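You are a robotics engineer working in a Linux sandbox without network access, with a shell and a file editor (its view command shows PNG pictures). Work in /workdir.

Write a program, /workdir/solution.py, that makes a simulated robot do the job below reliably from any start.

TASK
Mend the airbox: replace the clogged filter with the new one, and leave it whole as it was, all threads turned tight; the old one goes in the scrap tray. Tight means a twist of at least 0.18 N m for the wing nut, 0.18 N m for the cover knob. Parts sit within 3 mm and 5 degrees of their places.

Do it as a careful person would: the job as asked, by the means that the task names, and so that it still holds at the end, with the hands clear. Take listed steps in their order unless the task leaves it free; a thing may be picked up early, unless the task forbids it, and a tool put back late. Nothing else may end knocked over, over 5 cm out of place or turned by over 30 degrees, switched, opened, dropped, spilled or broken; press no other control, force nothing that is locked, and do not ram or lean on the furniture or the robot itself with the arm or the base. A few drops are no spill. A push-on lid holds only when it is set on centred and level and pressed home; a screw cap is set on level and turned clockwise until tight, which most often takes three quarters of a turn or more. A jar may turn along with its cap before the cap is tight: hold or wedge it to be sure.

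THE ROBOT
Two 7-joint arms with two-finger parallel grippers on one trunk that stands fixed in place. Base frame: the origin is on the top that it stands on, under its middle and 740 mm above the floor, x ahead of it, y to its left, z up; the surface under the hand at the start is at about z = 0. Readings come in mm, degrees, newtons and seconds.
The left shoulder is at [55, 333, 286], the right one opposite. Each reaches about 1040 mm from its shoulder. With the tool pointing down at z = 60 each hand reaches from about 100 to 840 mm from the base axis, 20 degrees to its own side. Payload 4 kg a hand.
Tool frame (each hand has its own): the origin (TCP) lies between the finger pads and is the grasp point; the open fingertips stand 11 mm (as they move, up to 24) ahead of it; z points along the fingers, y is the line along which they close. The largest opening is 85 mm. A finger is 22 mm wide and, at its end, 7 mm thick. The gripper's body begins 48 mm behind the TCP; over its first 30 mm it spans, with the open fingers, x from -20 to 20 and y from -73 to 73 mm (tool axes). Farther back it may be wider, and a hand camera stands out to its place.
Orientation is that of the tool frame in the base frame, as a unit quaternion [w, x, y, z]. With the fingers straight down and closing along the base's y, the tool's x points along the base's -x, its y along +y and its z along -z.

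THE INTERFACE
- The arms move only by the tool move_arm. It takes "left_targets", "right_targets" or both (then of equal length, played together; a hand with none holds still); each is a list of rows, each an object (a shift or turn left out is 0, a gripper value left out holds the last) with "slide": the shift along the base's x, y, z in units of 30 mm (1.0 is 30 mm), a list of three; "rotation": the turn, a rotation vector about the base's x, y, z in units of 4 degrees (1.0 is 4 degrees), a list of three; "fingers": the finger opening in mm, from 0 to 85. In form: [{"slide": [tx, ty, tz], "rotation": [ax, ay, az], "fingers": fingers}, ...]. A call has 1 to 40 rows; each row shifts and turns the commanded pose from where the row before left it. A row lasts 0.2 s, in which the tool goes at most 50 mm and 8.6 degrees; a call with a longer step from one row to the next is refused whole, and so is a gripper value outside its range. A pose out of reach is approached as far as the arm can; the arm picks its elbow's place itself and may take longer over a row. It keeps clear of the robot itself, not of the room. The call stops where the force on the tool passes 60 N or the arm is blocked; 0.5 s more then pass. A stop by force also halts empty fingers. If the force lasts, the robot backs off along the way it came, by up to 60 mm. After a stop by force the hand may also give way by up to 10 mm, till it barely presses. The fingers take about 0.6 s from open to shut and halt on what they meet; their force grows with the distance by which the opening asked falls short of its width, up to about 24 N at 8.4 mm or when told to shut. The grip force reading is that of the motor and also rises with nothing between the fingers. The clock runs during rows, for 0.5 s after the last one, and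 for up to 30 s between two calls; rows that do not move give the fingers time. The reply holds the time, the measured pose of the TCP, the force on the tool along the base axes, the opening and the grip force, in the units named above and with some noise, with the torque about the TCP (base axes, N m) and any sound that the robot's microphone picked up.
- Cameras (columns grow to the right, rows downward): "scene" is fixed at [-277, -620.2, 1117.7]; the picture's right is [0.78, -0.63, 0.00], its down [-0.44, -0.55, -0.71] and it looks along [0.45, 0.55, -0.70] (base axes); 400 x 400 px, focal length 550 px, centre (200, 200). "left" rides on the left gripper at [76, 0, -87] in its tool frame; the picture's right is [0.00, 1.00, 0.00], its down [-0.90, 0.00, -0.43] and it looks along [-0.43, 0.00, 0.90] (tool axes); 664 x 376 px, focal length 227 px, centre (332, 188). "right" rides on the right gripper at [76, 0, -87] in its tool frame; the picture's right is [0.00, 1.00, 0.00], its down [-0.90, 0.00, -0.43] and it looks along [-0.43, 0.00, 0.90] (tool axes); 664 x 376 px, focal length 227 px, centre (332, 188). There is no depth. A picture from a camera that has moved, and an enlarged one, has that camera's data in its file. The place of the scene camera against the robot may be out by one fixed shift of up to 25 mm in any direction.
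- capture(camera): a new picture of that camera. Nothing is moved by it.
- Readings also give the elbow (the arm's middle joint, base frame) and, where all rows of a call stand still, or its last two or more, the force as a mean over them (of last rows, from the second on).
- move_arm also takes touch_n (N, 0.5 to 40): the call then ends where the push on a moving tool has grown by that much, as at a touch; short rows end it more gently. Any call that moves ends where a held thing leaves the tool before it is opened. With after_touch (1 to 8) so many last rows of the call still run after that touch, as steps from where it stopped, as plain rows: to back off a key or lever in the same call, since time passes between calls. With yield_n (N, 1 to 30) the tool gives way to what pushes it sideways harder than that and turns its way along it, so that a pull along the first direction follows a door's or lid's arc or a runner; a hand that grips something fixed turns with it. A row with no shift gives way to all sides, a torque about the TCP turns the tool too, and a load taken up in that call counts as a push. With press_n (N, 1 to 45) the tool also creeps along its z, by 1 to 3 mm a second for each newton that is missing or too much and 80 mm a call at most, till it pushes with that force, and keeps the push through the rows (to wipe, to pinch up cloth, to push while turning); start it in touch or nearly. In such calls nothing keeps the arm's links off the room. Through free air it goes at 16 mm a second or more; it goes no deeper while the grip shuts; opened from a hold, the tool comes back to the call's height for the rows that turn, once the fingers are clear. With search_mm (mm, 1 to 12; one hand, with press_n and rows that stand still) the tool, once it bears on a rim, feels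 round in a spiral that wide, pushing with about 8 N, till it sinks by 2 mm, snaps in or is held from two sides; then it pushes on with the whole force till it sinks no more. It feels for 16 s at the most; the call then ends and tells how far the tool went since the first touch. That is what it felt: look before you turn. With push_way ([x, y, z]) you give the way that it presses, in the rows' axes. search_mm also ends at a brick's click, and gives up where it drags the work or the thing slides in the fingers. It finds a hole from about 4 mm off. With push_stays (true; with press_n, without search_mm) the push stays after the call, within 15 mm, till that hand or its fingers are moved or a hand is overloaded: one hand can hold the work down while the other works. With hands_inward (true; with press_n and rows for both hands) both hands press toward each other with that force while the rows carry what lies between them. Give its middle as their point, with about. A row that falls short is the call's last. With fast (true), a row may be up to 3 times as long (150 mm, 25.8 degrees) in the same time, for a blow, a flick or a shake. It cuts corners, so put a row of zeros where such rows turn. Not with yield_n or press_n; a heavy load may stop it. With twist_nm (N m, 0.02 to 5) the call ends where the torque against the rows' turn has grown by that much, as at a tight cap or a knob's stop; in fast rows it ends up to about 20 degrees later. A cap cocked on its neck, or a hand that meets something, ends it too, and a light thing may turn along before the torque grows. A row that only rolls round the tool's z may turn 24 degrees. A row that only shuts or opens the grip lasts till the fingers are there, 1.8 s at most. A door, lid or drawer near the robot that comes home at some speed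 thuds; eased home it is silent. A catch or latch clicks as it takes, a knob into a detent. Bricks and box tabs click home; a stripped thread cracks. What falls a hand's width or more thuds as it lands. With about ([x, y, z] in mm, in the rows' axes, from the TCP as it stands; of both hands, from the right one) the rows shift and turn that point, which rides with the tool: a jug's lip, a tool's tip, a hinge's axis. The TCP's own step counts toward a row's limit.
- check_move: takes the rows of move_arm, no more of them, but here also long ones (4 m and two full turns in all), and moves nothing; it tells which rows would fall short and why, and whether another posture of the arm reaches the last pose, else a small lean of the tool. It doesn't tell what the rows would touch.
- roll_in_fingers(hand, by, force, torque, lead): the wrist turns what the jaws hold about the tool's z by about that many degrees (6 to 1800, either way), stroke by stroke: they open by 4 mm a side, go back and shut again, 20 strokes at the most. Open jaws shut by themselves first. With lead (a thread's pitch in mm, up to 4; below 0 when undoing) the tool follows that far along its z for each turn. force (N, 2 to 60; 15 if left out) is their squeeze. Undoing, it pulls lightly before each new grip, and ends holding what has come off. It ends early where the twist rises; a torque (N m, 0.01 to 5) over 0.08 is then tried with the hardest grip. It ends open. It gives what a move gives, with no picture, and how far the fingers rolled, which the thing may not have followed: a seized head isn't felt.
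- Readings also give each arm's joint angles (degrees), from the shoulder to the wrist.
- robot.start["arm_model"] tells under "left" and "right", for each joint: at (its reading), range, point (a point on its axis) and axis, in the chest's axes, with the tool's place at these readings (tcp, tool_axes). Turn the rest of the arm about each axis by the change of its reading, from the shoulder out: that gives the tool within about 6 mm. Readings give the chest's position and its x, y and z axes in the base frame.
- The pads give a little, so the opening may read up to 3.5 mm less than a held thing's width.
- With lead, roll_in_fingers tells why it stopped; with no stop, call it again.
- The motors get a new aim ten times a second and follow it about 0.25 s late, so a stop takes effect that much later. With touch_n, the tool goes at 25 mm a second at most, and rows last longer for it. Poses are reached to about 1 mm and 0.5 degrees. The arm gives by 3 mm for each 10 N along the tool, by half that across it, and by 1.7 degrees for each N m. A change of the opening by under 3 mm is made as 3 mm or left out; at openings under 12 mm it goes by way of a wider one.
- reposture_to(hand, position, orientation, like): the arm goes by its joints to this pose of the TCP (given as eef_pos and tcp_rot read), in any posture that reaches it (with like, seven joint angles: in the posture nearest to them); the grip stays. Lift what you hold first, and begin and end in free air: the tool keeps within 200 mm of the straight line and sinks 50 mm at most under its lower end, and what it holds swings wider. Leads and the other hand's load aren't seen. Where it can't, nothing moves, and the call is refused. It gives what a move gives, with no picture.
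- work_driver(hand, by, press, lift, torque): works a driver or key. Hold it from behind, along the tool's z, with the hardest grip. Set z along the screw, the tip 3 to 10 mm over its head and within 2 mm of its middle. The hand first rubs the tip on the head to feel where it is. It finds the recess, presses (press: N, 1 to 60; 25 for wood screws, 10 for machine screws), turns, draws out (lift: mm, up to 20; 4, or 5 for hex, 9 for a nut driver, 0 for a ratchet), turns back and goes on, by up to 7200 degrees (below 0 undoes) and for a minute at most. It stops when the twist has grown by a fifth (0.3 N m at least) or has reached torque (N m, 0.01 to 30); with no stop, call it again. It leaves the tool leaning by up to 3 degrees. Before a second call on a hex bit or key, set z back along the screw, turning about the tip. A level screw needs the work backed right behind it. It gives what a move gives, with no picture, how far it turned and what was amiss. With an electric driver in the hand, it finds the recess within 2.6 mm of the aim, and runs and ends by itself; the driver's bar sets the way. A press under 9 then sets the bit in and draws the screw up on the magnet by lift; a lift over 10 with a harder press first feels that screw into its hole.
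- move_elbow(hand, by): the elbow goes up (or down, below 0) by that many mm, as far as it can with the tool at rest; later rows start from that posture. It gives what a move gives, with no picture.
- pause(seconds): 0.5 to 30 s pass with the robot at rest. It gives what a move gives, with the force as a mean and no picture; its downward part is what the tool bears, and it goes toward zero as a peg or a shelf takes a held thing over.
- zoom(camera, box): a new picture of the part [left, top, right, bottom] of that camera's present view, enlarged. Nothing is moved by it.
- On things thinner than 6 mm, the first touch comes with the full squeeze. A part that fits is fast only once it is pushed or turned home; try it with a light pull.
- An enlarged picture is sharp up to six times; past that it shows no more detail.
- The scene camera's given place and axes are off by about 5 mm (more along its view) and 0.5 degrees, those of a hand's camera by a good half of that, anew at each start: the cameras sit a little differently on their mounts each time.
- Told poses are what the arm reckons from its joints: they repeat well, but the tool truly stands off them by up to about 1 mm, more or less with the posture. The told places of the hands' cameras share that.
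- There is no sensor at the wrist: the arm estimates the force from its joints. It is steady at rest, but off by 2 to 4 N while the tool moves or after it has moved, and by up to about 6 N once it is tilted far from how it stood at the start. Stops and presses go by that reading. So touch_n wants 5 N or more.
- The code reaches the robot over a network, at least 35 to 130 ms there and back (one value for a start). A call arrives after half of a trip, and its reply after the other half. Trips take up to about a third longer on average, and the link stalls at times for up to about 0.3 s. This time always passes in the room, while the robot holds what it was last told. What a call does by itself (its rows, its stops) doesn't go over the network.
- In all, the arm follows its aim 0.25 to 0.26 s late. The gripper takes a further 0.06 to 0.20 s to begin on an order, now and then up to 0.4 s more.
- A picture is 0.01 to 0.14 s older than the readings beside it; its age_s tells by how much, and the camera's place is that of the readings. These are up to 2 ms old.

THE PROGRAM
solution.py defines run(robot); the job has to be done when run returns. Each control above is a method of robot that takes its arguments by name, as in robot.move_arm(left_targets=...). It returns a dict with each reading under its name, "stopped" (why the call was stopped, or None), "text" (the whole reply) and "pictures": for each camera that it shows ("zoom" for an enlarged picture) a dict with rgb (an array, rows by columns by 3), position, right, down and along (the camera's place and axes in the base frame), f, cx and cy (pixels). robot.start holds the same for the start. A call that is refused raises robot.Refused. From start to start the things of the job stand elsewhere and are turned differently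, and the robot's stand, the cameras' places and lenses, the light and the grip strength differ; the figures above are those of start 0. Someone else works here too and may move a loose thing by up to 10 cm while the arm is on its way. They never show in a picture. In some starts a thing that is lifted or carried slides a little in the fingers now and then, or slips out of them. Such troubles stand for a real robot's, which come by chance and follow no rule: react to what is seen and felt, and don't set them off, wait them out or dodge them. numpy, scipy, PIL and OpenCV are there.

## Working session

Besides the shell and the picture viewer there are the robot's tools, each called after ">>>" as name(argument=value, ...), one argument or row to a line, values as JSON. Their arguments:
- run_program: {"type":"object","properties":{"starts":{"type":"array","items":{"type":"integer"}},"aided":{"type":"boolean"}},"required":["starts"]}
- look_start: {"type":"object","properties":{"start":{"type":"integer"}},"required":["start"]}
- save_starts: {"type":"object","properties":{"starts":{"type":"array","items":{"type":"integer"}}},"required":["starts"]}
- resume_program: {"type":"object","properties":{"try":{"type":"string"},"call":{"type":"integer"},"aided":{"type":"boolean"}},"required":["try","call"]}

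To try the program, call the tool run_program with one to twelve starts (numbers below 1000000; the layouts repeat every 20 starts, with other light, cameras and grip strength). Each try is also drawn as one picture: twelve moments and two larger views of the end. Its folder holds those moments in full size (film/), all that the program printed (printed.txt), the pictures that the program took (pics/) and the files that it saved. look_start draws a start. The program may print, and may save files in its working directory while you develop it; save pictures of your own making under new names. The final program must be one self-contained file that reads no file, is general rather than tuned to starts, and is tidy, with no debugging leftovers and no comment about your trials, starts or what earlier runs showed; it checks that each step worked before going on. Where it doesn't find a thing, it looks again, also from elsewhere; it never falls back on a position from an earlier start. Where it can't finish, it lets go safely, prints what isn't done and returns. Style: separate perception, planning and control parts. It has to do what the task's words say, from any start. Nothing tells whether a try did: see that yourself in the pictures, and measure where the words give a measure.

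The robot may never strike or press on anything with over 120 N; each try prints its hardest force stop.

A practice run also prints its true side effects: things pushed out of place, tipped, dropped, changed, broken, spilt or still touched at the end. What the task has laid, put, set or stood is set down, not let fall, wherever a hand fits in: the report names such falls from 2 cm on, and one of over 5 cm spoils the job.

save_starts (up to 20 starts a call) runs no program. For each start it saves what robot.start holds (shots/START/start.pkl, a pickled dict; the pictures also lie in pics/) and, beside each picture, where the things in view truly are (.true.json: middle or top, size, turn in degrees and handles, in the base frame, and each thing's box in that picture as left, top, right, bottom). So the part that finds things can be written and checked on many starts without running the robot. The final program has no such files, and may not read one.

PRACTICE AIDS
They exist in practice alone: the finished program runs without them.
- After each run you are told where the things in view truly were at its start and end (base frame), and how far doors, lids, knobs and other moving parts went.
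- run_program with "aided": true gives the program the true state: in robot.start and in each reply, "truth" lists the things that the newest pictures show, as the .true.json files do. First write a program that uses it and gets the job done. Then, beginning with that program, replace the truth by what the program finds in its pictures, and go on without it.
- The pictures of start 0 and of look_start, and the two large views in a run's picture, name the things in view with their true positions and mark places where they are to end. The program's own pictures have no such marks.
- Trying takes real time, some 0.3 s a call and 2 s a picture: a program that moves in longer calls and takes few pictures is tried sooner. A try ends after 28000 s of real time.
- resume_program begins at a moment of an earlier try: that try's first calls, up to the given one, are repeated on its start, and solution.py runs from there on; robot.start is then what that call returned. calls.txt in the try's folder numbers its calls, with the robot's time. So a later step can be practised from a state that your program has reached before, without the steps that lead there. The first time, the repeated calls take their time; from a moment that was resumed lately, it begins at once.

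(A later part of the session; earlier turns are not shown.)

```bash
cd /workdir && cat src/c_parts.py src/g_plan.py
```

```text
def star(points, outer, inner):
    return [(outer, inner)[k % 2] * heading(180 * k / points)[:2] for k in range(2 * points)]


def fingertip(opening):
    """How far the fingertips stand ahead of the TCP at this opening."""
    return float(np.interp(opening, [20, 36, 50, 58, 70, 85], [24.5, 23.3, 21.2, 19.6, 16.4, 11]))


WING = [(6, 2), (10, 2), (18.3, 10.3), (18.6, 17), (15, 19), (10, 18), (6, 10)]
KNOB_SHAPE = Shape([(3, 0), (8.8, 0), (8.8, 12), (0, 12), (0, 10), (3, 10)],
                   [Prism(star(10, 18.55, 15.85), 11, 22.9)], period=36)
COVER_SHAPE = Shape([(39, 0), (41, 0), (41, 56), (27, 66), (27, 86), (25, 88), (3.7, 88),
                     (3.7, 86), (25, 85), (25, 65), (39, 55)])
NUT_SHAPE = Shape([(4.3, 0), (8, 0), (7.05, 9), (4.3, 9)],
                  [Prism([(side * x, z) for x, z in WING], -1.6, 1.6, (0, 2, 1)) for side in (1, -1)],
                  period=180)
RETAINER_SHAPE = Shape([(5.2, 0), (26.05, 0), (26.05, 2), (12, 2), (12, 11), (5.2, 11)])
FILTER_SHAPE = Shape([(13.25, 0), (29, 0), (29, 3.5), (28, 3.5), (28, 46.5), (29, 46.5), (29, 49.7),
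                      (13.25, 50)])
STUD_SHAPE = Shape([(0, -98), (3, -98), (3, -42), (4.1, -42), (4.1, -28.6), (2.6, -28.6), (2.6, -14.5),
                    (3, -14.5), (3, -0.6), (2.45, 0), (0, 0)])
TRAY_SHAPE = Shape([(0, 0), (1, 0), (0, 1)],
                   [Prism([(72, -51), (72, 51), (66, 57), (-66, 57), (-72, 51), (-72, -51), (-66, -57),
                           (66, -57)], 28, 30)], period=180)
STUD_TOP = 134.0
TRAY_FLOOR = 4.0
# The airbox from its stud towards the carburettor: from, to, half width and height of plate, pipe and carburettor.
AIRBOX = ((-70, 180, 55, 5), (0, 115, 17, 58), (110, 178, 44, 72))
DISH_RADIUS, DISH_TOP = 48.0, 41.0


@dataclass(eq=False)
class Colour:
    """A colour, measured against the table's grey."""
    redness: tuple          # range of log(red / green)
    yellowness: tuple       # range of log(green / blue)
    light: float = 0.0      # least brightness
    share: float = 0.15     # how much of a part of this colour has to show it


RED = Colour((0.35, 9), (-0.2, 0.16), share=0.45)
ORANGE = Colour((0.25, 9), (0.17, 9))
BRASS = Colour((-0.1, 0.24), (0.17, 9), share=0.25)
BROWN = Colour((0.07, 0.26), (0.04, 0.22))
GREY = Colour((-0.15, 0.15), (-0.15, 0.15))
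STEEL = Colour((-0.15, 0.09), (-0.15, 0.15), share=0.55)
TABLE = Colour((-0.3, 0.3), (-0.3, 0.3), light=0.42)
PALE = Colour((-0.15, 0.15), (-0.15, 0.15), light=1.1)


@dataclass(eq=False)
class Part:
    name: str
    shape: Shape
    colour: Colour
    seat: float = 0.0       # height of its foot in the airbox
    pinch: float = 0.0      # height over its foot at which the pads take it
    bite: float = 0.0       # how far the fingertips reach past that
    width: float = 0.0      # what the jaws then read
    opening: float = 0.0    # opening to come down on it with
    pitch: float = 0.0      # of its thread, if it has one
    thread: float = 0.0     # height of its foot where the thread begins to take
    deck: float = 0.0       # height of its flat top in the airbox
    rests: tuple = ()       # tilt and roll of the other ways in which it can lie
    waist: tuple = ()       # when it lies: where along its axis the pads take it, and its width there
    recovers: float = 32.0  # the greatest tilt from which it still comes to stand
    overturns: float = 125.0    # the least tilt from which it comes to lie on its head
    pose: Pose = None       # where it was last seen
    lost: bool = False      # whether it has left that place
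    fell: bool = False      # whether it came to its place by a fall
    misses: list = field(default_factory=list)      # where the fingers shut on it in vain

    @property
    def middle(self):
        return self.pose(self.shape.middle)

    @property
    def foot(self):
        return self.shape.lowest(self.pose)

    @property
    def lies(self):
        return self.pose.tilt > 35

    @property
    def winged(self):
        return self.shape is NUT_SHAPE

    @property
    def righted(self):
        """Its pose if it stood upright where it is."""
        return self.shape.resting(turn(UP * self.pose.spin), level(self.middle, self.foot))

    def is_doubtful(self, pose):
        """Whether the fingers have twice shut in vain where this pose puts it."""
        return sum(np.linalg.norm(pose(self.shape.middle) - place) < 12 for place in self.misses) > 1

    def girth(self, tool):
        """The jaws' width on it, as it is now, with the tool at this pose."""
        across, _, along = np.abs(tool.R[:, 1] @ self.pose.R)
        if self.lies:
            return self.shape.height if along > 0.5 else self.waist[1]
        return self.waist[1] if self.winged and across > 0.9 else self.width

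    def gape(self, tool):
        """The opening to come down on it with."""
        return self.opening if self.girth(tool) == self.width else min(85, 1.3 * self.girth(tool) + 6)


def make_parts():
    """Knob, cover, wing nut, retainer, old filter, new filter, tray."""
    as_filter = dict(seat=36, pinch=40, bite=9, width=57.8, opening=82, deck=86, rests=((90, 0),), waist=(36, 57))
    return (Part("cover knob", KNOB_SHAPE, GREY, seat=124, pinch=16, bite=9.5, width=35.3, opening=54, pitch=1.0,
                 thread=129.6, rests=((51, 18), (90, 18), (180, 0)), waist=(17, 36), recovers=20, overturns=102),
            Part("cover", COVER_SHAPE, RED, seat=36, pinch=79, bite=8, width=53.8, opening=76, deck=124,
                 rests=((90, 0), (115, 0)), waist=(79, 54)),
            Part("wing nut", NUT_SHAPE, BRASS, seat=97, pinch=5, bite=3, width=14.6, opening=46, pitch=1.25,
                 thread=104.8, rests=((96, 73), (96, 107), (118, 90), (180, 0)), waist=(14, 36)),
            Part("retainer", RETAINER_SHAPE, STEEL, seat=86, pinch=7, bite=2.5, width=24, opening=42, deck=88,
                 rests=((180, 0), (147, 0)), waist=(1, 52), recovers=76, overturns=90),
            Part("clogged filter", FILTER_SHAPE, BROWN, **as_filter),
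            Part("new filter", FILTER_SHAPE, ORANGE, **as_filter),
            Part("scrap tray", TRAY_SHAPE, TABLE))


# ======================================================================================
# Planning
# ======================================================================================

BLOCKED = 50            # a cost that tells of the gripper coming too near to something
HIGH = 420.0            # the TCP's height over everything on the table
LEAST_LEAN, MOST_LEAN = -48, 72       # of the tool at the table; more lean raises the camera
LEANS = (0, -15, 15, -25, 25, -35, 35)      # tried on a standing part
HOVER = 100.0           # how far over its place the hand first looks whether that is free
LOOK_RISE = 42.0        # how far over its grip the hand looks at a part
SHOVE = 45.0            # how far a hemmed-in part is pushed
REST = {"left": tool_pose((280, 560, HIGH), 180), "right": tool_pose((360, -330, HIGH), 180)}
STATIONS = (("left", tool_pose((360, 380, HIGH), 180, 10)), ("right", tool_pose((280, 0, HIGH), 0, 15)),
            ("right", tool_pose((380, 40, HIGH), 180, 10)), ("right", tool_pose((360, -260, HIGH), 180, 10)))


class Reach:
    """What one arm reaches with its elbow up, while the other rests."""

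    def __init__(self, side, model, chest):
        points = np.array(model["point"], float)
        self.taken = next(rest.p for other, rest in REST.items() if other != side)
        self.shoulder = points[1] + chest
        self.sense = np.sign(model["axis"][0][2])      # the two arms count their joints opposite ways
        self.upper = np.linalg.norm(points[3] - points[1])
        self.fore = np.linalg.norm(points[5] - points[3])
        self.hand = np.linalg.norm(model["tcp"] - points[5])

    def to_wrist(self, tool):
        return tool.p - self.hand * tool.axis - self.shoulder

    def easy_yaw(self, tool):
        """The tool's yaw at which the last joint is in the middle of its range."""
        return bearing(self.to_wrist(tool)) + 180

    def posture(self, tool):
        """The joint angles with the whole arm in one upright plane; None out of reach."""
        span = self.to_wrist(tool)
        length = np.linalg.norm(span)
        if not 275 < length < self.upper + self.fore - 35:
            return None
        rise = np.degrees(np.arcsin(span[2] / length))
        shoulder, wrist = (np.degrees(np.arccos((near ** 2 + length ** 2 - far ** 2) / (2 * near * length)))
                           for near, far in ((self.upper, self.fore), (self.fore, self.upper)))
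        forearm = heading(bearing(span)) * np.cos(np.radians(rise - wrist)) + UP * np.sin(np.radians(rise - wrist))
        bend = np.degrees(np.arccos(np.clip(forearm @ tool.axis, -1, 1)))
        twist = wrap(tool_yaw(tool) - self.easy_yaw(tool))
        return [self.sense * bearing(span), 90 - rise - shoulder, 0, shoulder + wrist, 0, bend, self.sense * twist]

    def elbow(self, tool):
        """The elbow's place in that posture."""
        swing, tip = np.array((self.posture(tool) or [0, 90])[:2]) * [self.sense, 1]
        return self.shoulder + self.upper * (heading(swing) * np.sin(np.radians(tip)) + UP * np.cos(np.radians(tip)))

    def forearm(self, tool):
        """Points along the forearm's middle."""
        return np.linspace(self.elbow(tool), self.shoulder + self.to_wrist(tool), 8)

    def strain(self, tool, twist=True):
        """Near 0 for an easy pose, more towards the joints' limits, infinite past them."""
        joints = self.posture(tool)
        nearest = min(apart(self.taken, tool.p - back * tool.axis) for back in (0, self.hand / 2, self.hand))
        if joints is None or joints[5] > 112 or nearest < 200:
            return np.inf
        stretch = np.linalg.norm(self.to_wrist(tool)) - 480
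        return (stretch / 190) ** 6 + (joints[5] / 105) ** 8 + twist * (joints[6] / 130) ** 6

    def effort(self, tool):
        """The strain of coming down to this pose from above."""
        return max(self.strain(tool), self.strain(tool.moved(UP * HOVER)))


@functools.lru_cache(maxsize=64)
def gripper_points(opening):
    """Points on the underside of the gripper, in the tool frame."""
    tip, jaw = fingertip(opening), opening / 2
    slabs = [((-11, 11), (jaw, jaw + 9), tip), ((-11, 11), (jaw + 9, jaw + 22), tip - 16),
             ((-14, 14), (jaw + 22, min(73, jaw + 40)), -20), ((-20, 20), (0, 73), -48),
             ((-45, 45), (0, 50), -78), ((50, 100), (0, 35), -68), ((-80, 80), (0, 50), -160),
             ((-50, 50), (0, 50), -225), ((-50, 50), (0, 50), -290)]
    points = np.vstack([np.mgrid[x0:x1:(2 + (x1 - x0) // 14) * 1j, y0:y1:(2 + (y1 - y0) // 14) * 1j,
                                 z:z:1j].reshape(3, -1).T for (x0, x1), (y0, y1), z in slabs])
    return np.vstack([points, points * [1, -1, 1]])


def grip_on(part, pose, yaw, lean=0.0):
    """The tool's pose for holding a part that stands, if need be a little askew."""
    axis = tool_pose(pose.p, yaw, lean).axis
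    corner = part.bite * np.cos(np.radians(lean)) + 9 * abs(np.sin(np.radians(lean)))
    pinch = part.pinch + max(0.0, corner - max(part.bite, part.pinch - 2))
    askew = Pose(pose.p, pose.R @ turn(-UP * pose.spin))
    return askew @ tool_pose(UP * pinch - (fingertip(part.width) - part.bite) * axis, yaw, lean)


def standing_grips(part, pose, lean):
    """Cost, tool pose and opening of the ways to hold a standing part with the jaws flat on it."""
    return [((lean / 25) ** 2, grip_on(part, pose, pose.spin + yaw, lean), part.opening)
            for yaw in range(0, 360, part.shape.period or 15)]


def pinch_at(point, height, width, yaw, lean, aside=0.0):
    """The tool's pose for pinching a point this high over the floor, that far aside of the pads' middle.

    None if the fingers cannot get down to it.
    """
    slant, tool = np.radians(abs(lean)), tool_pose(point, yaw, lean)
    bite = min(9.0, (height - 0.2 - (11 - aside) * np.sin(slant)) / np.cos(slant))
    uphill = tool.R[:, 0] * np.sign(tool.R[2, 0])
    tool = tool.moved(aside * uphill - (fingertip(width) - bite) * tool.axis)
    return tool if bite > 0.8 and tool(gripper_points(width))[:, 2].min() > point[2] - height else None


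def lying_grips(part):
    """Groups of like ways to hold a lying part (cost, tool pose, opening); leaning the tool over then raises it."""
    (along, width), pose, groups = part.waist, part.pose, []
    waist = pose(UP * along) - UP * part.winged * abs(pose.R[2, 0]) * width / 2
    flats = bearing(pose.R[:, int(part.winged)]) + np.arange(0, 360, part.shape.period or 30)
    ways = [bearing(pose.axis)] if pose.tilt < 168 else flats
    for lean, sign, aside in itertools.product((0, 12, 24, 35, 43, 52, 60), (1, -1), (0, 7)):
        tools = [pinch_at(waist, waist[2] - part.foot, width, way + 180 * (sign < 0), sign * lean, aside)
                 for way in ways]
        if all(tools):
            hold = tools[0].inverse() @ pose
            cost = setback(part, hold, stance(part.shape, hold, width)) + (lean / 45) ** 2 + aside / 3
            groups.append([(cost, tool, part.gape(tool)) for tool in tools])
    if 80 < pose.tilt < 125 and part.shape.height < 70:
        tools = [pinch_at(part.middle, part.middle[2] - part.foot, part.shape.height, ways[0] + side, lean)
                 for side in (-90, 90) for lean in (0, 20, -20)]
        groups.append([(35 + (180 - tool.tilt) / 10, tool, part.gape(tool)) for tool in tools if tool])
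    return groups


def all_grips(part):
    """Every way to take a loose part; a wing nut may also be carried by the tips of its wings."""
    if part.lies:
        return sum(lying_grips(part), [])
    return [(cost + turned / 15, tool, part.gape(tool)) for turned in (0, 90)[:1 + part.winged] for lean in LEANS
            for cost, tool, _ in standing_grips(part, part.pose.moved(0, part.pose.axis * turned), lean)]


def regrips(part, pose):
    """The ways to take a part up again that is let go of at this pose."""
    left = replace(part, pose=pose)
    return all_grips(left) if pose.tilt > part.recovers else standing_grips(part, left.righted, 0)


def stance(shape, hold, width, most=MOST_LEAN):
    """The tool's pose that sets a held part down at the origin, as nearly upright as the gripper allows."""
    x, y, z = DOWN @ hold.axis
    needed = -np.degrees(np.arctan2(x, z)) * (abs(y) < 0.5)
    first, points = np.clip(needed, LEAST_LEAN, most), gripper_points(width)
    for lean in np.linspace(first, 0, 1 + int(abs(first) // 2.5)):
        R = tool_pose(UP, 0, lean).R @ hold.R
        R = turn(UP * yaw_of(R)) if lean == needed and abs(y) < 0.5 else R
        tool = shape.resting(R, np.zeros(3)) @ hold.inverse()
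        heights = tool(points)[:, 2]
        gap = max(0.0, -heights.min())
        if gap < 9 and heights[points[:, 2] < -40].min() + gap > 4:
            break
    return tool.moved(UP * gap)


def setback(part, hold, tool):
    """The cost of letting go of a part with the tool at this pose: high if it will not come to stand."""
    tilt = (tool @ hold).tilt
    cost = 5 * tilt / part.recovers if tilt <= part.recovers else 16 + tilt / 15 + 12 * (tilt > part.overturns)
    return cost + ((180 - tool.tilt) / 45) ** 2


def settings(part, hold, width, yaw):
    """Cost, tool pose and opening of the ways to set a held part down at the origin, coming with this yaw."""
    stances = [stance(part.shape, hold, width, most) for most in (MOST_LEAN, 55, 35)]
    stances = [tool for k, tool in enumerate(stances) if k == 0 or tool.angle_to(stances[k - 1]) > 1]
    return [(setback(part, hold, tool) + abs(turned) / 60, upright(np.zeros(3), yaw + turned) @ tool,
             min(85, width + 25)) for tool, turned in itertools.product(stances, range(-180, 180, 30))]


def glide(start, goal, yaw_change, step):
    """Poses on the line from start to goal, at most a row apart; the yaw goes the way given."""
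    leans = [turn(-UP * tool_yaw(pose)) @ pose.R for pose in (start, goal)]
    tipping, way = turn_vector(leans[1] @ leans[0].T), goal.p - start.p
    count = int(np.ceil(max(np.linalg.norm(way) / step, (abs(yaw_change) + np.linalg.norm(tipping)) / 8, 1)))
    return [Pose(start.p + share * way,
                 turn(UP * (tool_yaw(start) + share * yaw_change)) @ turn(share * tipping) @ leans[0])
            for share in np.arange(1, count + 1) / count]


def detour(start, goal, yaw_change, step, aside):
    """Like glide, but the tool first steps aside and comes out of a steep lean, and goes back last."""
    far = abs(yaw_change) > 25 or apart(start.p, goal.p) > 80
    first, last = ((tool_pose(pose.p, tool_yaw(pose)) if far and pose.tilt < 150 else pose).moved(aside)
                   for pose in (start, goal))
    out, back = (glide(a, b, 0, step) if apart(a.p, b.p) + a.angle_to(b) > 0.01 else []
                 for a, b in ((start, first), (last, goal)))
    return out + glide(first, last, yaw_change, step) + back


def at_least(pose, z):
    return Pose(level(pose.p, max(pose.p[2], z)), pose.R)


class Terrain:
    """What is in the way when one part is handled: the table's map and all other parts."""

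    MARGINS = ((5, 60.0), (15, 4.0), (30, 1.0))     # mm, and the cost of coming nearer than that

    def __init__(self, table, heights):
        self.table, self.heights = table, heights
        self.room = ndimage.distance_transform_edt(heights == 0) * table.CELL
        self.grown = [cv2.dilate(heights, disc(margin / table.CELL)) for margin, _ in self.MARGINS]
        self.wide = cv2.dilate(heights, disc(55 / table.CELL))

    def crowding(self, tool, opening):
        points = tool(gripper_points(opening))
        cells = self.table.cells(points)
        return sum(cost * ((grown[cells] > 0) & (points[:, 2] < grown[cells] + margin / 2)).any()
                   for grown, (margin, cost) in zip(self.grown, self.MARGINS))

    def arm_crowding(self, reach, tool):
        points = reach.forearm(tool)
        return 60.0 * (points[:, 2] < self.wide[self.table.cells(points)] + 60).any()

    def route(self, reach, start, goal, yaw_change, points):
        """The best way for these points of the tool over and round everything: its cost, height and step aside."""
        options, lowest = [], min(start.p[2], goal.p[2])
        for aside in [np.zeros(3)] + [length * heading(a) for length in (50, 110) for a in range(0, 360, 45)]:
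            if options and cheapest(options)[0] < lowest + np.linalg.norm(aside):
                break
            path = [start] + detour(start, goal, yaw_change, 12, aside)
            places = np.array([pose(points) for pose in path])
            depths = np.array([pose.p[2] for pose in path])[:, None] - places[..., 2]
            for grown, risk in ((self.grown[1], 0), (self.grown[0], 80), (self.heights, 160)):
                z = max(lowest, min((grown[self.table.cells(places)] + 10 + depths).max(), HIGH))
                flown = [at_least(start, z)] + detour(at_least(start, z), at_least(goal, z), yaw_change, 45, aside)[::2]
                strain = min(100, max(reach.strain(pose, twist=False) for pose in flown))
                options.append((z + risk + np.linalg.norm(aside) + 10 * strain, z, aside))
        return cheapest(options)

    def best_grip(self, reach, grips, yaw=None, shunned=()):
        """Cost and tool pose of the best of these grips, near this yaw and unlike the shunned ones."""
        options = [(np.inf, None)]
        for cost, tool, opening in grips:
            cost += reach.effort(tool) + (0 if yaw is None else abs(wrap(tool_yaw(tool) - yaw)) / 200)
            cost += 25 * sum(apart(tool.p, other.p) < 15 and tool.angle_to(other) < 25 for other in shunned)
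            if cost < np.inf:
                options.append((cost + self.crowding(tool, opening) + self.arm_crowding(reach, tool), tool))
        return cheapest(options)

    def parkings(self, reach, ways, spots):
        """Cost and tool pose of the best of these ways at each of the handier spots, best first."""
        options, least = [], cheapest(ways)[0]
        for rank, spot in enumerate(spots):
            grips = [(cost + rank / 20, tool.moved(spot), opening) for cost, tool, opening in ways]
            options.append(self.best_grip(reach, grips))
            if rank > 30 and cheapest(options)[0] < least + rank / 20 + 2:
                break
        return sorted((option for option in options if option[1]), key=lambda option: option[0])

    def shoves(self, part):
        """Cost, tool pose and opening of the ways to set the shut fingers behind a part and push it into the open."""
        room = ndimage.distance_transform_edt(self.heights < part.foot + 3) * self.table.CELL
        outline, options = part.pose(part.shape.points) - part.middle, []
        for angle in range(0, 360, 15):
            way = heading(angle)
            ahead = room[self.table.cells(part.middle + way * np.linspace(0, SHOVE, 6)[:, None])]
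            behind = part.middle + way * ((outline @ way).min() - 14)
            for side, rise in itertools.product((-90, 90), (3, 8)):
                tool = tool_pose(level(behind, part.foot + rise + fingertip(0)), angle + side)
                cost = max(self.crowding(tool.moved(way * SHOVE * share), 0) for share in (0.5, 1))
                if ahead.min() > min(ahead[0], part.shape.radius) - 4:
                    options.append((cost + rise / 3 + max(0, 70 - ahead[-1]) / 3, tool, 0))
        return options

    def free_spots(self, part, near, stud):
        """Bare places to stand the part on, the handiest first."""
        places, room = self.table.places[::4, ::4].reshape(-1, 2), self.room[::4, ::4].ravel()
        to_stud = np.linalg.norm(places - stud[:2], axis=1)
        spare = room - part.shape.radius
        cost = (to_stud + np.linalg.norm(places - near[:2], axis=1)) / 2 + 4 * np.maximum(50 - spare, 0)
        usable = np.flatnonzero((spare > 22) & (to_stud > 85 + part.shape.radius) & (places[:, 0] > 170))
        return [level(places[k], 0) for k in usable[np.argsort(cost[usable])]]
```

```bash
cd /workdir && cat src/f_scene.py src/b_shape.py
```

```text
class Scene:
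    """What is known of the table: its map, the stud's place, and where each part was last seen."""

    def __init__(self):
        self.parts = make_parts()
        self.knob, self.cover, self.nut, self.retainer, self.old, self.new, self.tray = self.parts
        self.table, self.stud = None, None

    def known(self):
        return [part for part in self.parts if part.pose and not part.lost]

    def over_stud(self, z, spin=0.0):
        return upright(level(self.stud, z), spin)

    def on_stud(self, pose):
        return apart(pose.p, self.stud) < 10.5 and pose.p[2] > 25 and pose.tilt < 35

    def is_fitted(self, part):
        """Whether the part sits squarely on its seat, or has begun on its thread."""
        highest = part.thread - 0.8 if part.pitch else part.seat + 1.5
        return apart(part.pose.p, self.stud) < 2.5 and part.pose.tilt < 4 and 25 < part.pose.p[2] < highest

    def is_aside(self, part):
        """Whether the part rests on the table, clear of the airbox and the tray."""
        taken = [self.stud] + [other.pose.p for other in self.known() if other is self.tray]
        return part.foot <= 15 and all(apart(part.middle, place) >= 70 + part.shape.radius for place in taken)

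    def rules_out(self, part, pose):
        """Whether a part at this pose would hover beside the stack, or have the stud run through it."""
        if part.shape.lowest(pose) > 80 and apart(pose(part.shape.middle), self.stud) > FILTER_SHAPE.radius:
            return True
        outline = cv2.convexHull(pose(part.shape.points)[:, :2].astype(np.float32))
        return pose.tilt > 35 and cv2.pointPolygonTest(outline, self.stud[:2].tolist(), True) > 4

    def in_tray(self, part):
        x, y, z = self.tray.pose.inverse()(part.middle)
        return abs(x) < 50 and abs(y) < 35 and z < 40

    def screens(self, part, place):
        """The bodies that may hide some of the part if its middle is at this place."""
        return [(STUD_SHAPE, Pose(self.stud))] + [
            (other.shape, other.pose) for other in self.known()
            if other is not part and other.middle[2] > place[2] and apart(other.middle, place) < 90]

    def heights(self, *without, strays=True):
        """The table's map with the stud on it, and all known parts but these."""
        table = self.table
        heights = np.maximum(table.heights, table.stray_heights() * strays)
        heights[table.around(self.stud, 10)] = STUD_TOP
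        for part in (part for part in self.known() if part not in without):
            points = part.pose(part.shape.points)
            corners = cv2.convexHull(np.column_stack(table.cells(points)[::-1]).astype(np.int32))
            stroke = 1 if part is self.tray else cv2.FILLED
            cells = cv2.drawContours(np.zeros(table.SIZE, np.uint8), [corners], 0, 1, stroke) > 0
            heights[cells] = np.maximum(heights[cells], points[:, 2].max())
        return heights

    def chart(self, views, shoulders):
        """Make the map from wide pictures in which the cover and the new filter have been spotted."""
        table = TableMap(views)
        self.tray.pose = find_tray(views, table, self.tray)
        missing = [part.name for part in (self.cover, self.new, self.tray) if part.pose is None]
        if missing:
            raise Mishap("found no " + " and no ".join(missing))
        if self.stud is None:
            self.stud = level(self.cover.middle, STUD_TOP)
            self.knob.pose = self.over_stud(self.knob.seat)
        for part in self.known():
            if part.foot < 10:
                table.cap(table.around(part.middle, part.shape.radius + 20), TRAY_FLOOR * (part is self.tray))
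        table.outline_airbox(self.stud)
        table.fill_hollows()
        table.outline_robot(shoulders)
        self.table = table


class Sight:
    """Brings the scene up to date from pictures that a hand takes from where it is."""

    def __init__(self, scene, worker):
        self.scene, self.worker = scene, worker

    @staticmethod
    def spot(hand, view, part, z):
        """Look more closely at what might be the part, standing at height z, in a wide picture."""
        shape = part.shape
        for place in likely_places(view, part, z + shape.middle[2], view.coloured(part.colour))[:8]:
            closer = hand.look(place, 1.5 * shape.bound + 15)
            merit, pose = fit_roughly(closer, part, upright(level(place, z)), 0.5 * shape.bound + 12)
            if merit > LEAST_MERIT:
                return upright(level(pose.p, z))
        return None

    def note_strays(self, hand):
        """Note what lies below the hand that was not there before."""
        table = self.scene.table
        known = cv2.dilate(self.scene.heights(hand.load, strays=False), disc(15 / table.CELL))
        table.notice(hand.look(), table.around(hand.aim.p, 110), known, hand.pose(hand.load_points))

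    def on_stud(self, part):
        """Whether the part sits on the stud, and how."""
        scene, shape = self.scene, part.shape
        heights = np.linspace(part.seat, part.thread, 3) if part.pitch else [part.seat]
        poses = [scene.over_stud(z, spin) for z in heights for spin in spins(part, 6)]
        view = self.worker.look(level(scene.stud, part.seat + shape.height * 0.7), shape.radius + 18)
        others = scene.screens(part, poses[0](shape.middle))
        pose = recognise(view, part, poses, 4, others)
        if pose and part.pitch and scene.on_stud(pose):
            pose = on_axis(view, part, pose, scene.stud, others)
        elif pose and abs(pose.p[2] - part.seat) < 2:
            pose = on_level(view, part, pose, part.seat, others)
        elif pose and abs(pose.p[2] - part.seat) > 8:
            pose = None
        part.pose, part.lost = pose or part.pose, pose is None
        return not part.lost

    def snagged(self, part):
        """Whether the part hangs on the stud above its seat, and how."""
        scene = self.scene
        middle = level(scene.stud, part.seat + 15) + part.shape.middle
        view = self.worker.look(middle, part.shape.radius + 30)
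        merit, pose = fit_snagged(view, part, scene.stud, scene.screens(part, middle))
        if merit > FAIR_MERIT and scene.on_stud(pose) and not part.is_doubtful(pose):
            part.pose, part.lost = pose, False
        return not part.lost

    def resting(self, hand, part):
        """Whether the part rests about where it is thought to, and how."""
        place = level(part.middle, part.foot if part.foot > 25 else 1.0)
        view, others = hand.look(part.middle, part.shape.bound + 22), self.scene.screens(part, part.middle)
        merit, pose = fit_resting(view, part, place, 18, others)
        part.lost = merit < LEAST_MERIT or self.scene.rules_out(part, pose)
        if part.lost:
            return False
        foot = part.shape.lowest(pose)
        floor = min((0.0, TRAY_FLOOR), key=lambda z: abs(z - foot))
        if abs(foot - floor) < 2:
            pose = on_level(view, part, pose, pose.p[2] + floor - foot, others)
        part.pose = pose
        self.scene.table.mark_strays(part.middle, part.shape.bound + 10, False)
        return True

    def in_hand(self, hand):
        """Measure how the held part sits in the fingers; tells where that puts it."""
        part, tool = hand.load, hand.pose
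        part.pose = expected = tool @ hand.hold
        turns = np.arange(-30, 31, 6) if part.shape.period else [0]
        view = hand.look(expected(part.shape.middle * 1.4), part.shape.radius + 20)
        others, pinch = [(STUD_SHAPE, Pose(self.scene.stud))], Pose(expected(UP * part.pinch))
        for pivots in ((0,), (-8, 8, -16, 16), (-24, 24, -32, 32)):
            swung = [pinch.moved(0, tool.R[:, 1] * a) @ pinch.inverse() @ expected for a in pivots]
            poses = [pose.moved(-UP * drop, pose.axis * a) for pose in swung for drop in (0, 5, 10, 15) for a in turns]
            pose = recognise(view, part, poses, 4, others, tilt=3)
            if pose:
                break
        if pose is None:
            raise Mishap("it is not to be seen in the fingers")
        if np.linalg.norm(np.cross(pose.axis, expected.axis)) < 0.025 and abs(pose.p[2] - expected.p[2]) < 1.2:
            straight = expected.moved(pose.p - expected.p, UP * wrap(pose.spin - expected.spin))
            pose = on_level(view, part, straight, expected.p[2], others)
        part.pose, hand.hold = pose, tool.inverse() @ pose
        return pose

    def tray_shift(self, hand):
        """How far the tray, below the loaded hand, stands from where it was thought to."""
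        tray, believed = self.scene.tray, self.scene.tray.pose
        poses = [believed.moved(0, UP * spin) for spin in (-6, -3, 0, 3, 6)]
        seen = recognise(hand.look(), tray, poses, 28, [(hand.load.shape, hand.pose @ hand.hold)])
        tray.pose = seen and upright(level(seen.p, 0), seen.spin)
        if seen is None:
            self.scene.table.mark_strays(believed.p, 150, True)
            raise Mishap("the tray is not where it was")
        return tray.pose.p - believed.p

    def scan(self, hand, part, last):
        """Merit and pose of the likeliest sight of a part that was lost at this last place."""
        scene, shape, view = self.scene, part.shape, hand.look()
        eye, middle, heights = view.camera.p, min(shape.middle[2], shape.radius), scene.heights(strays=False)

        def in_the_open(point):
            return scene.table.in_sight(eye, point[None], heights)[0]

        places = []         # a colour may be washed out by glare, so whatever stands out is looked at, too
        for mask in [view.coloured(part.colour)] * (part.colour not in (GREY, STEEL)) + [~bare_table(view)]:
            patches = sorted(likely_places(view, part, middle, mask), key=lambda place: apart(place, last))
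            places += [level(place, 1) for place in patches if in_the_open(level(place, shape.height + 12))
                       and all(apart(place, other) > 15 for other in places)][:8]
        if apart(eye, last) < 150:
            deck = max([other.deck for other in scene.known() if scene.on_stud(other.pose)] + [DISH_TOP - 5])
            places += [level(scene.stud, deck)] + scene.table.low_places(last)[:10]
        fits = [(0.0, None)]
        for place in places:
            centre = place + UP * middle
            if not view.shows(view.project(centre), 12) or view.behind_fingers(centre[None])[0]:
                continue
            closer = hand.look(centre, shape.bound + 44)
            merit, pose = fit_resting(closer, part, place, 40, scene.screens(part, centre))
            seen = pose and (place[2] > 25 or in_the_open(pose(shape.middle) + 20 * UP))
            if seen and not scene.rules_out(part, pose):
                fits.append((min(merit, FAIR_MERIT) if part.is_doubtful(pose) else merit, pose))
            if fits[-1][0] > FAIR_MERIT:
                break
        return likeliest(fits)


# ======================================================================================
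# Models of the parts
# ======================================================================================

class Outline2D:
    """A polygon that tells quickly which points lie well inside it."""

    CELL = 0.1

    def __init__(self, corners):
        self.corners = np.array(corners, float)
        self.origin = self.corners.min(0) - 1
        cells = np.round((self.corners - self.origin) / self.CELL).astype(np.int32)
        mask = cv2.fillPoly(np.zeros(cells.max(0)[::-1] + 10, np.uint8), [cells], 1)
        self.mask = cv2.erode(mask, np.ones((7, 7), np.uint8)) > 0

    def holds(self, a, b):
        rows, columns = self.mask.shape
        i = np.clip(((b - self.origin[1]) / self.CELL + 0.5).astype(int), 0, rows - 1)
        j = np.clip(((a - self.origin[0]) / self.CELL + 0.5).astype(int), 0, columns - 1)
        return self.mask[i, j]

    def sides(self):
        return zip(self.corners, np.roll(self.corners, -1, 0))


def sample_line(start, end, spacing):
    """Rows of point and direction along a straight edge."""
    start, end = np.asarray(start, float), np.asarray(end, float)
    count = max(1, round(np.linalg.norm(end - start) / spacing))
    points = start + np.outer((np.arange(count) + 0.5) / count, end - start)
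    return np.hstack([points, np.tile(unit(end - start), (count, 1))])


class Prism:
    """A polygon drawn out between two levels; `order` puts its three axes on x, y, z."""

    def __init__(self, corners, low, high, order=(0, 1, 2)):
        self.outline, self.low, self.high, self.order = Outline2D(corners), low, high, list(order)

    def holds(self, points):
        a, b, c = (points[..., k] for k in np.argsort(self.order))
        return self.outline.holds(a, b) & (c > self.low + 0.3) & (c < self.high - 0.3)

    def edges(self, spacing):
        lines = []
        for a, b in self.outline.sides():
            lines += [([*a, c], [*b, c]) for c in (self.low, self.high)]
            lines.append(([*a, self.low], [*a, self.high]))
        return np.vstack([sample_line(np.take(a, self.order), np.take(b, self.order), spacing)
                          for a, b in lines])


class Shape:
    """A turned body, given by its anticlockwise (radius, height) section, plus prisms."""

    def __init__(self, section, prisms=(), period=None):
        self.section, self.prisms, self.period = Outline2D(section), prisms, period
        outlines = [self.section] + [prism.outline for prism in prisms]
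        self.spacing = 0.5 + max(outline.corners[:, 0].max() for outline in outlines) / 20
        edges = [prism.edges(self.spacing) for prism in prisms]
        for radius, z in self.section.corners[self.section.corners[:, 0] > 0]:
            angle = np.linspace(0, 2 * np.pi, max(24, int(6.3 * radius / self.spacing)), False)
            c, s, o = np.cos(angle), np.sin(angle), 0 * angle
            edges.append(np.column_stack([radius * c, radius * s, z + o, -s, c, o]))
        self.edges = np.vstack(edges)
        self.points = self.edges[:, :3]
        self.radius = np.hypot(*self.points[:, :2].T).max()
        self.height = self.points[:, 2].max()
        self.middle = UP * (self.height + self.points[:, 2].min()) / 2
        self.bound = np.linalg.norm(self.points - self.middle, axis=1).max()
        lattice = np.mgrid[-1:1:25j, -1:1:25j, 0:1:25j].reshape(3, -1).T * self.points.max(0)
        self.bulk = lattice[self.holds(lattice)]

    def holds(self, points):
        inside = self.section.holds(np.hypot(points[..., 0], points[..., 1]), points[..., 2])
        for prism in self.prisms:
            inside |= prism.holds(points)
        return inside

    def lowest(self, pose):
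        return pose(self.points)[:, 2].min()

    def resting(self, R, place):
        """The pose, turned by R, that rests on the level of this place with its middle over it."""
        return Pose(place - level(R @ self.middle, self.lowest(Pose(R=R))), R)

    def hides(self, points, eye):
        """Which points this body hides from the eye (all in its own frame)."""
        rays = unit(eye - points)
        nearest = np.einsum("ij,ij->i", self.middle - points, rays)
        steps = np.maximum(nearest[:, None] + np.arange(-self.bound, self.bound, 0.7), 0)
        return self.holds(points[:, None] + steps[..., None] * rays[:, None]).any(1)

    def contour(self, eye):
        """Rows of point and direction on the edges and side lines that the eye sees."""
        rows = [self.edges]
        for (r0, z0), (r1, z1) in self.section.sides():
            if z1 - z0 < 2 or r0 <= 0:
                continue
            cosine = (r0 + (r1 - r0) * (eye[2] - z0) / (z1 - z0)) / (np.hypot(*eye[:2]) + 1e-9)
            for side in (-1, 1) if abs(cosine) < 1 else ():
                out = heading(bearing(eye) + side * np.degrees(np.arccos(cosine)))
                rows.append(sample_line(r0 * out + z0 * UP, r1 * out + z1 * UP, self.spacing))
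        rows = np.vstack(rows)
        return rows[~self.hides(rows[:, :3], eye)]
```

```bash
cd /workdir && cat src/h_hand.py; cat dev/build.sh; cat dev/zz_drops.txt
```

```text
# ======================================================================================
# Control
# ======================================================================================

class Hand:
    """One arm with its gripper and camera."""

    TOUCH = 6.0     # N

    def __init__(self, robot, side, readings):
        self.robot, self.side, self.readings = robot, side, readings
        self.reach = Reach(side, readings["arm_model"][side], np.array(readings["chest position"]))
        self.aim = self.pose            # the commanded pose
        self.mount = Pose()             # how its camera sits off the place that is told
        self.lens = None                # its camera's pose on the tool, focal length, centre and size
        self.grey = None                # the table's colour as its camera sees it
        self.load = None                # the part it holds,
        self.hold, self.span = None, 0  # that part's pose in the tool frame, and the jaws' width on it

    def reading(self, name):
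        return np.array(self.readings[f"{self.side}_{name}"], float)

    @property
    def pose(self):
        return Pose(self.reading("eef_pos"), Rotation.from_quat(np.roll(self.reading("tcp_rot"), -1)).as_matrix())

    @property
    def width(self):
        return float(self.reading("width"))

    @property
    def twist(self):
        return self.reading("moment")[2]

    @property
    def load_points(self):
        """The held part's points in the tool frame."""
        return self.hold(self.load.shape.points) if self.load else np.zeros((0, 3))

    def send(self, rows, **options):
        """Play the rows; tells why they were stopped, if they were."""
        reply = self.robot.move_arm(**{f"{self.side}_targets": rows}, **options)
        self.readings.update(reply)
        return reply["stopped"]

    def follow(self, path, fingers=None, linger=0, **options):
        """Go through these poses; tells whether a touch or twist that was asked for ended it."""
        for first in range(0, len(path), 36):
            poses = [self.aim] + path[first:first + 36]
            rows = [{"slide": ((b.p - a.p) / 30).tolist(), "rotation": (turn_vector(b.R @ a.R.T) / 4).tolist()}
                    for a, b in zip(poses, poses[1:])]
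            if fingers is not None:
                rows[0]["fingers"] = float(fingers)
            stopped = self.send(rows + [{}] * linger, **options)
            felt = bool(stopped) and "asked" in stopped
            self.aim = self.on_line(poses) if felt else self.pose if stopped else poses[-1]
            if self.load and self.width < self.span - 6:
                self.load.pose, self.load.lost, self.load.fell = self.pose @ self.hold, True, True
                self.load = None
                raise Mishap("it slipped out of the fingers")
            if felt:
                return True
            if stopped:
                raise Mishap(stopped.split(";")[0])
        return False

    def on_line(self, poses):
        """The commanded pose after a touch: on the line of these poses, as far as the tool got."""
        way, here = unit(poses[-1].p - poses[0].p), self.pose
        turned = wrap(tool_yaw(here) - tool_yaw(poses[0])) * (not np.allclose(poses[0].R, poses[1].R, atol=0.01))
        return poses[0].moved(way * ((here.p - poses[0].p) @ way), UP * turned)

    def yaw_change(self, goal):
        """The roll to the goal, going the way that keeps the last joint within its range."""
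        joint = self.reading("joint angles")[6] * self.reach.sense
        easy = [self.reach.easy_yaw(pose) for pose in (self.aim, goal)]
        now = joint + wrap(tool_yaw(self.aim) - easy[0] - joint)
        change = wrap(tool_yaw(goal) - tool_yaw(self.aim))
        then = now + change - wrap(easy[1] - easy[0])
        return change - 360 * np.sign(then) * (abs(then) > 190)

    def is_at(self, goal):
        return np.linalg.norm(self.pose.p - goal.p) < 2.5 and self.pose.angle_to(goal) < 1.5

    def move(self, goal, step=45, **options):
        """Go to a pose through free air, and make sure of being there."""
        for _ in range(3):
            if self.follow(glide(self.aim, goal, self.yaw_change(goal), step), **options):
                return True
            if self.is_at(goal):
                self.aim = self.aim.moved(0.25 * (self.pose.p - goal.p))
                return False
            self.aim = self.pose
            if np.linalg.norm(self.reading("contact_force")) > 1.5 * self.TOUCH:
                break
        raise Mishap(f"the {self.side} arm did not get where it was sent")

    def cross(self, goal, step, aside, fingers):
        """Go a long way through free air, in legs, lifting the elbow wherever it has swung out."""
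        path = detour(self.aim, goal, self.yaw_change(goal), step, aside)
        for leg in np.array_split(path, np.ceil(len(path) / 12)):
            self.raise_elbow()
            self.follow(list(leg), fingers)
        self.raise_elbow()
        if not self.is_at(goal):
            self.move(goal, step)

    def raise_elbow(self):
        sunk = (self.reach.elbow(self.aim) - self.reading("elbow"))[2]
        if sunk > 40:
            self.readings.update(self.robot.move_elbow(hand=self.side, by=float(sunk)))

    def swing(self, goal):
        """Go to a pose by the joints, which also sets the elbow upright; for free air only."""
        self.readings.update(self.robot.reposture_to(
            hand=self.side, position=goal.p.tolist(), like=[float(a) for a in self.reach.posture(goal)],
            orientation=np.roll(Rotation.from_matrix(goal.R).as_quat(), 1).tolist()))
        self.aim = self.pose

    @property
    def is_contorted(self):
        """Whether the shoulder has turned far aside, or the wrist is bent the wrong way."""
        joints = self.reading("joint angles")
        return abs(joints[0] - self.reach.sense * bearing(self.reach.to_wrist(self.pose))) > 70 or joints[5] < 0

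    def rise(self, by, step=3, **options):
        """Shift straight up, or down, whatever the tool bears."""
        return self.follow(glide(self.aim, self.aim.moved(UP * by), 0, step), **options)

    def feel_down(self, z):
        """Lower the TCP to this height; tells whether it came to bear on something on the way."""
        while self.aim.p[2] > z + 0.1:
            if self.rise(z - self.aim.p[2], step=4, touch_n=self.TOUCH) or self.pose.p[2] > z + 1.2:
                before = self.pose.p[2]
                self.rise(-2.5)
                if before - self.pose.p[2] < 1.2:
                    self.rise(self.pose.p[2] - self.aim.p[2] - 0.5)
                    return True
        return False

    def helix(self, axis, angle, pitch, step):
        """Poses that turn the tool about an upright axis as a thread of this pitch does."""
        count = int(np.ceil(abs(angle) / step))
        arm = self.aim.p - level(axis, self.aim.p[2])
        return [self.aim.moved(turn(UP * a) @ arm - arm + UP * pitch * a / 360, UP * a)
                for a in angle * np.arange(1, count + 1) / count]

    def roll(self, angle, pitch=0.0, **options):
        """Turn an upright tool about its own axis; anticlockwise from above is positive."""
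        return self.follow(self.helix(self.aim.p, angle, pitch, 12), **options)

    def fingers(self, opening):
        self.send([{"fingers": float(opening)}, {}, {}])

    def close(self, part):
        self.fingers(0)
        if not -3 - 2 * part.lies < self.width - part.girth(self.pose) < 5:
            part.misses.append(part.middle)
            part.lost = part.is_doubtful(part.pose)
            raise Mishap("the fingers did not close on it squarely")
        part.misses.clear()
        self.load, self.hold, self.span = part, self.pose.inverse() @ part.pose, self.width

    def release(self):
        part, self.load = self.load, None
        part.pose, part.fell = self.pose @ self.hold, False
        self.fingers(min(85, max(part.opening, self.span + 16)))

    def withdraw(self):
        """Open the fingers and go up; what is still held is first lowered till it bears on something."""
        if self.load:
            self.feel_down(0)
            self.release()
        self.fingers(min(85, max(self.width + 8, 46)))
        self.rise(max(0, 200 - self.aim.p[2]), step=15)

    def look(self, point=None, half=None):
        """A picture: the whole view, or `half` mm to each side of a point, enlarged."""
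        picture = self.robot.capture(camera=self.side)["pictures"][self.side] if point is None else \
            self.robot.zoom(camera=self.side, box=self.box_around(point, half))["pictures"]["zoom"]
        view = View(picture, self.pose, self.width, self.mount, self.grey)
        if point is None:
            self.lens = (self.pose.inverse() @ view.told, view.f, view.centre, view.rgb.shape[1::-1])
        if self.grey is None:
            columns, rows = view.table_pixels().T
            view.grey = self.grey = np.median(view.rgb[rows, columns], axis=0)
        return view

    def box_around(self, point, half):
        seat, f, centre, size = self.lens
        x, y, depth = (self.pose @ seat @ self.mount).inverse()(point)
        radius = min(max(f * half * np.linalg.norm([x, y, depth]) / depth ** 2, 25), size[1] / 2)
        middle = np.clip(centre + f * np.array([x, y]) / depth, radius, np.array(size) - radius)
        return [int(edge) for edge in (*(middle - radius), *(middle + radius))]
#!/bin/sh
# build.sh [dev]  -> solution.py
cd /workdir/src; cat [a-y]_*.py > /workdir/dev/clean.py
if [ "$1" = dev ]; then cat /workdir/dev/clean.py z_dev.py $2 > ../solution.py; else cp /workdir/dev/clean.py ../solution.py; fi
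cd /tmp && python3 -c "exec(compile(open('/workdir/solution.py').read(),'s','exec'))" && wc -l /workdir/dev/clean.pycat: dev/zz_drops.txt: No such file or directory
```

```bash
cd /workdir && cat src/z_dev.py; echo ------; cat src/zz_drops.txt; echo -----; awk '$2>1050 && $2<1230' runs/035_start173/calls.txt | awk '{printf "%s:%s:%s ", $1,$2,substr($4,1,4)}' | fold -w 200
```

```text
# ---- development harness
import pickle, time, traceback, os
_log=open('log.txt','w',buffering=1); _n=[0]; _S={'truth':{}}
np.set_printoptions(precision=2,suppress=True,linewidth=250)
def _who():
    return '>'.join(f.name for f in traceback.extract_stack()[:-2] if f.name not in ('<module>','run','_run_code','_run_module_as_main','persist','follow','_w','send','_send'))
def _L(*a): print(*a,file=_log)
_send0=Hand.send
def _send(self,rows,**o):
    s=_send0(self,rows,**o); r=self.readings; _S['calls']=_S.get('calls',0)+1
    extra=[l for l in r['text'].split('\n') if not l.startswith(('left','right','chest','time_s'))]
    _L('#%d t%.0f'%(_S['calls'],r['time_s']),self.side[0],_who(),len(rows),self.pose.p,'yaw %.0f'%tool_yaw(self.pose),'w',self.width,'F',self.reading('contact_force'),'Mz',self.twist,'J',self.reading('joint angles').round(),'E',self.reading('elbow').round(),' | '.join(extra)[:170])
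    return s
Hand.send=_send
class _Rob:
    def __init__(s,r): s.r=r; s.start=r.start; s.Refused=r.Refused
    def __getattr__(s,k):
        f=getattr(s.r,k)
        def g(**kw):
            rep=f(**kw)
            if k in('zoom','capture'):
                _S['calls']=_S.get('calls',0)+1; _S['pic']=rep['pictures']['zoom' if k=='zoom' else kw['camera']]; _S['truth']={t['name']:t for t in rep.get('truth',[])}
            if k=='reposture_to':
                _S['calls']=_S.get('calls',0)+1; h=kw['hand']; _L('#%d t%.0f'%(_S['calls'],rep['time_s']),h[0],_who(),rep[h+'_eef_pos'],'J',rep[h+'_joint angles'],'like',np.round(kw['like']),' | '.join(l for l in rep['text'].split('\n') if not l.startswith(('left','right','chest','time_s'))))
            return rep
        return g
_look0=Hand.look
def _w(self,*a):
    v=_look0(self,*a); _n[0]+=1; v.id=_n[0]; v.raw=_S['pic']['rgb']; v.truth=_S['truth']
    d={k:x for k,x in _S['pic'].items() if k!='rgb'}; d.update(p=v.tool.p,R=v.tool.R,w=v.opening,grey=v.grey,mount=(self.mount.p,self.mount.R),truth=list(_S['truth'].values()),who=_who(),side=self.side)
    pickle.dump(d,open('v%03d.pkl'%v.id,'wb')); cv2.imwrite('v%03d.png'%v.id,np.ascontiguousarray(v.raw[...,::-1])); return v
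Hand.look=_w
_TN={'cover':'airbox cover','retainer':'filter retainer'}
_ref0=refine
def refine(*a,**k):
    r=_ref0(*a,**k); _S.setdefault('met',[]).append(round(float(r[1]),2)); return r
def _wrapfit(f):
    def _w(view,part,*a,**k):
        _S['met']=[]; t0=time.time(); res=f(view,part,*a,**k); t=view.truth.get(_TN.get(part.name,part.name))
        m,pose=res if isinstance(res,tuple) else (None,res)
        _L('   v%03d'%view.id,f.__name__,_who(),part.name,'met',_S['met'] if m is None else round(m,2),*(['NONE'] if pose is None else [pose(part.shape.middle) if m else pose.p,'tilt %.1f spin %.0f col %.2f'%(pose.tilt,pose.spin,colour_share(view,part.colour,pose(part.shape.bulk)))]),*(['T',t.get('centre'),t.get('foot_top_z'),t.get('yaw'),t.get('tilt')] if t else []),'%.1fs'%(time.time()-t0))
        pickle.dump(dict(part=part.name,pose=pose and (pose.p,pose.R)),open('r%03d.pkl'%view.id,'wb')); return res
    return _w
recognise,on_level,on_axis,fit_resting,fit_snagged,fit_roughly=map(_wrapfit,(recognise,on_level,on_axis,fit_resting,fit_snagged,fit_roughly))
_cal0=calibrate
def calibrate(*a):
    r=_cal0(*a); _L('CAL',r and (r[0].p,turn_vector(r[0].R),r[1].p,r[2].p,r[2].spin)); return r
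_no0=TableMap.notice
def _notice(self,view,cells,known,load=()):
    _no0(self,view,cells,known,load); s=self.strays&cells
    pickle.dump(dict(cells=cells,known=known.astype(np.int16),load=load),open('n%03d.pkl'%view.id,'wb'))
    _L('   v%03d'%view.id,'NOTICE',_who(),s.sum(),self.places[s].mean(0) if s.any() else '')
TableMap.notice=_notice
_print=print
def print(*a,**k):
    _print(*a,**k)
    import sys; e=sys.exc_info()[1]
    if e is not None and 'file' not in k and type(e).__name__ not in('Mishap','Refused'): _print(''.join(traceback.format_exception(e)[-3:]))
    if 'file' not in k: _L('PRINT',*a)
def run(robot):
    job=Job(_Rob(robot))
    try: job.run()
    finally:
        if job.scene.table: np.save('heights.npy',job.scene.table.heights)
------

# ---- practice only: tumble parts onto the table again and again, to exercise the recovery
import random
def run(robot):
    job=Job(_Rob(robot)); h=job.worker; sc=job.scene
    for s in job.steps()[:6]:
        assert job.persist(*s)
    rng=random.Random(int(h.mount.p[0]*1e6))
    def fetch(part):
        job.finding.locate(part); job.handling.take(part)
    for n,part in enumerate([sc.retainer,sc.nut,sc.knob,sc.retainer,sc.nut,sc.new,sc.knob,sc.retainer]):
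        if not job.persist('fetch %s'%part.name,fetch,part): print('FAILED before',n); break
        ter=job.planner.terrain(part); spots=ter.free_spots(part,sc.stud,sc.stud)[:25]
        for _ in range(50):
            spot=rng.choice(spots); lean=rng.choice([45,60,70] if part is sc.retainer else [0,-30,30,45,60])
            tool=tool_pose(level(spot,rng.uniform(90,150)),rng.uniform(-180,180),lean)
            if h.reach.effort(tool)<1.5 and ter.crowding(tool,85)<4: break
        try:
            job.mover.travel(h,tool); part.pose=h.pose@h.hold; part.lost=True; h.load=None; h.fingers(85)
        except Mishap as m: print('setup',m)
        job.let_go(rest=False); t0=h.readings['time_s']; _L('DROP',part.name,tool.p,lean)
        def recover(part):
            job.finding.locate(part); _L('FOUND',part.name,part.middle,'tilt %.0f'%part.pose.tilt); _S.setdefault('tl',[]).append(round(part.pose.tilt)); job.handling.take(part); job.handling.park(h)
            if not job.sight.resting(h,part): raise Mishap('not standing')
        _S['tl']=[]; ok=job.persist('  '+part.name,recover,part)
        print(n,part.name,'OK' if ok else 'FAILED',_S['tl'],'%.0fs'%(h.readings['time_s']-t0))
        if not ok: break
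    job.let_go(); np.save('heights.npy',sc.table.heights)
-----
615:1053.3:zoom 616:1056.6:zoom 617:1059.9:zoom 618:1063.1:zoom 619:1066.0:zoom 620:1069.2:zoom 621:1075.0:move 622:1075.1:capt 623:1075.3:zoom 624:1078.0:zoom 625:1081.0:zoom 626:1084.2:zoom 627:1087
.2:zoom 628:1090.0:zoom 629:1093.0:zoom 630:1096.3:zoom 631:1099.4:zoom 632:1102.6:zoom 633:1105.8:zoom 634:1109.0:zoom 635:1111.8:zoom 636:1115.2:zoom 637:1118.2:zoom 638:1123.5:move 639:1125.9:move 
640:1126.0:capt 641:1126.2:zoom 642:1128.9:zoom 643:1132.0:zoom 644:1134.8:zoom 645:1137.4:zoom 646:1140.1:zoom 647:1142.7:zoom 648:1145.4:zoom 649:1148.4:zoom 650:1151.7:zoom 651:1154.8:zoom 652:1158
.0:zoom 653:1161.1:zoom 654:1164.1:zoom 655:1166.7:zoom 656:1169.8:zoom 657:1172.5:zoom 658:1178.2:move 659:1181.2:move 660:1181.3:capt 661:1181.4:zoom 662:1184.3:zoom 663:1187.6:zoom 664:1190.9:zoom 
665:1193.8:zoom 666:1196.7:zoom 667:1199.5:zoom 668:1202.9:move 669:1206.6:repo 670:1208.3:move 671:1208.4:capt 672:1208.6:zoom 673:1211.2:zoom 674:1214.3:zoom 675:1217.2:zoom 676:1220.6:zoom 677:1223
.6:zoom 678:1226.7:zoom 679:1229.8:zoom 
```

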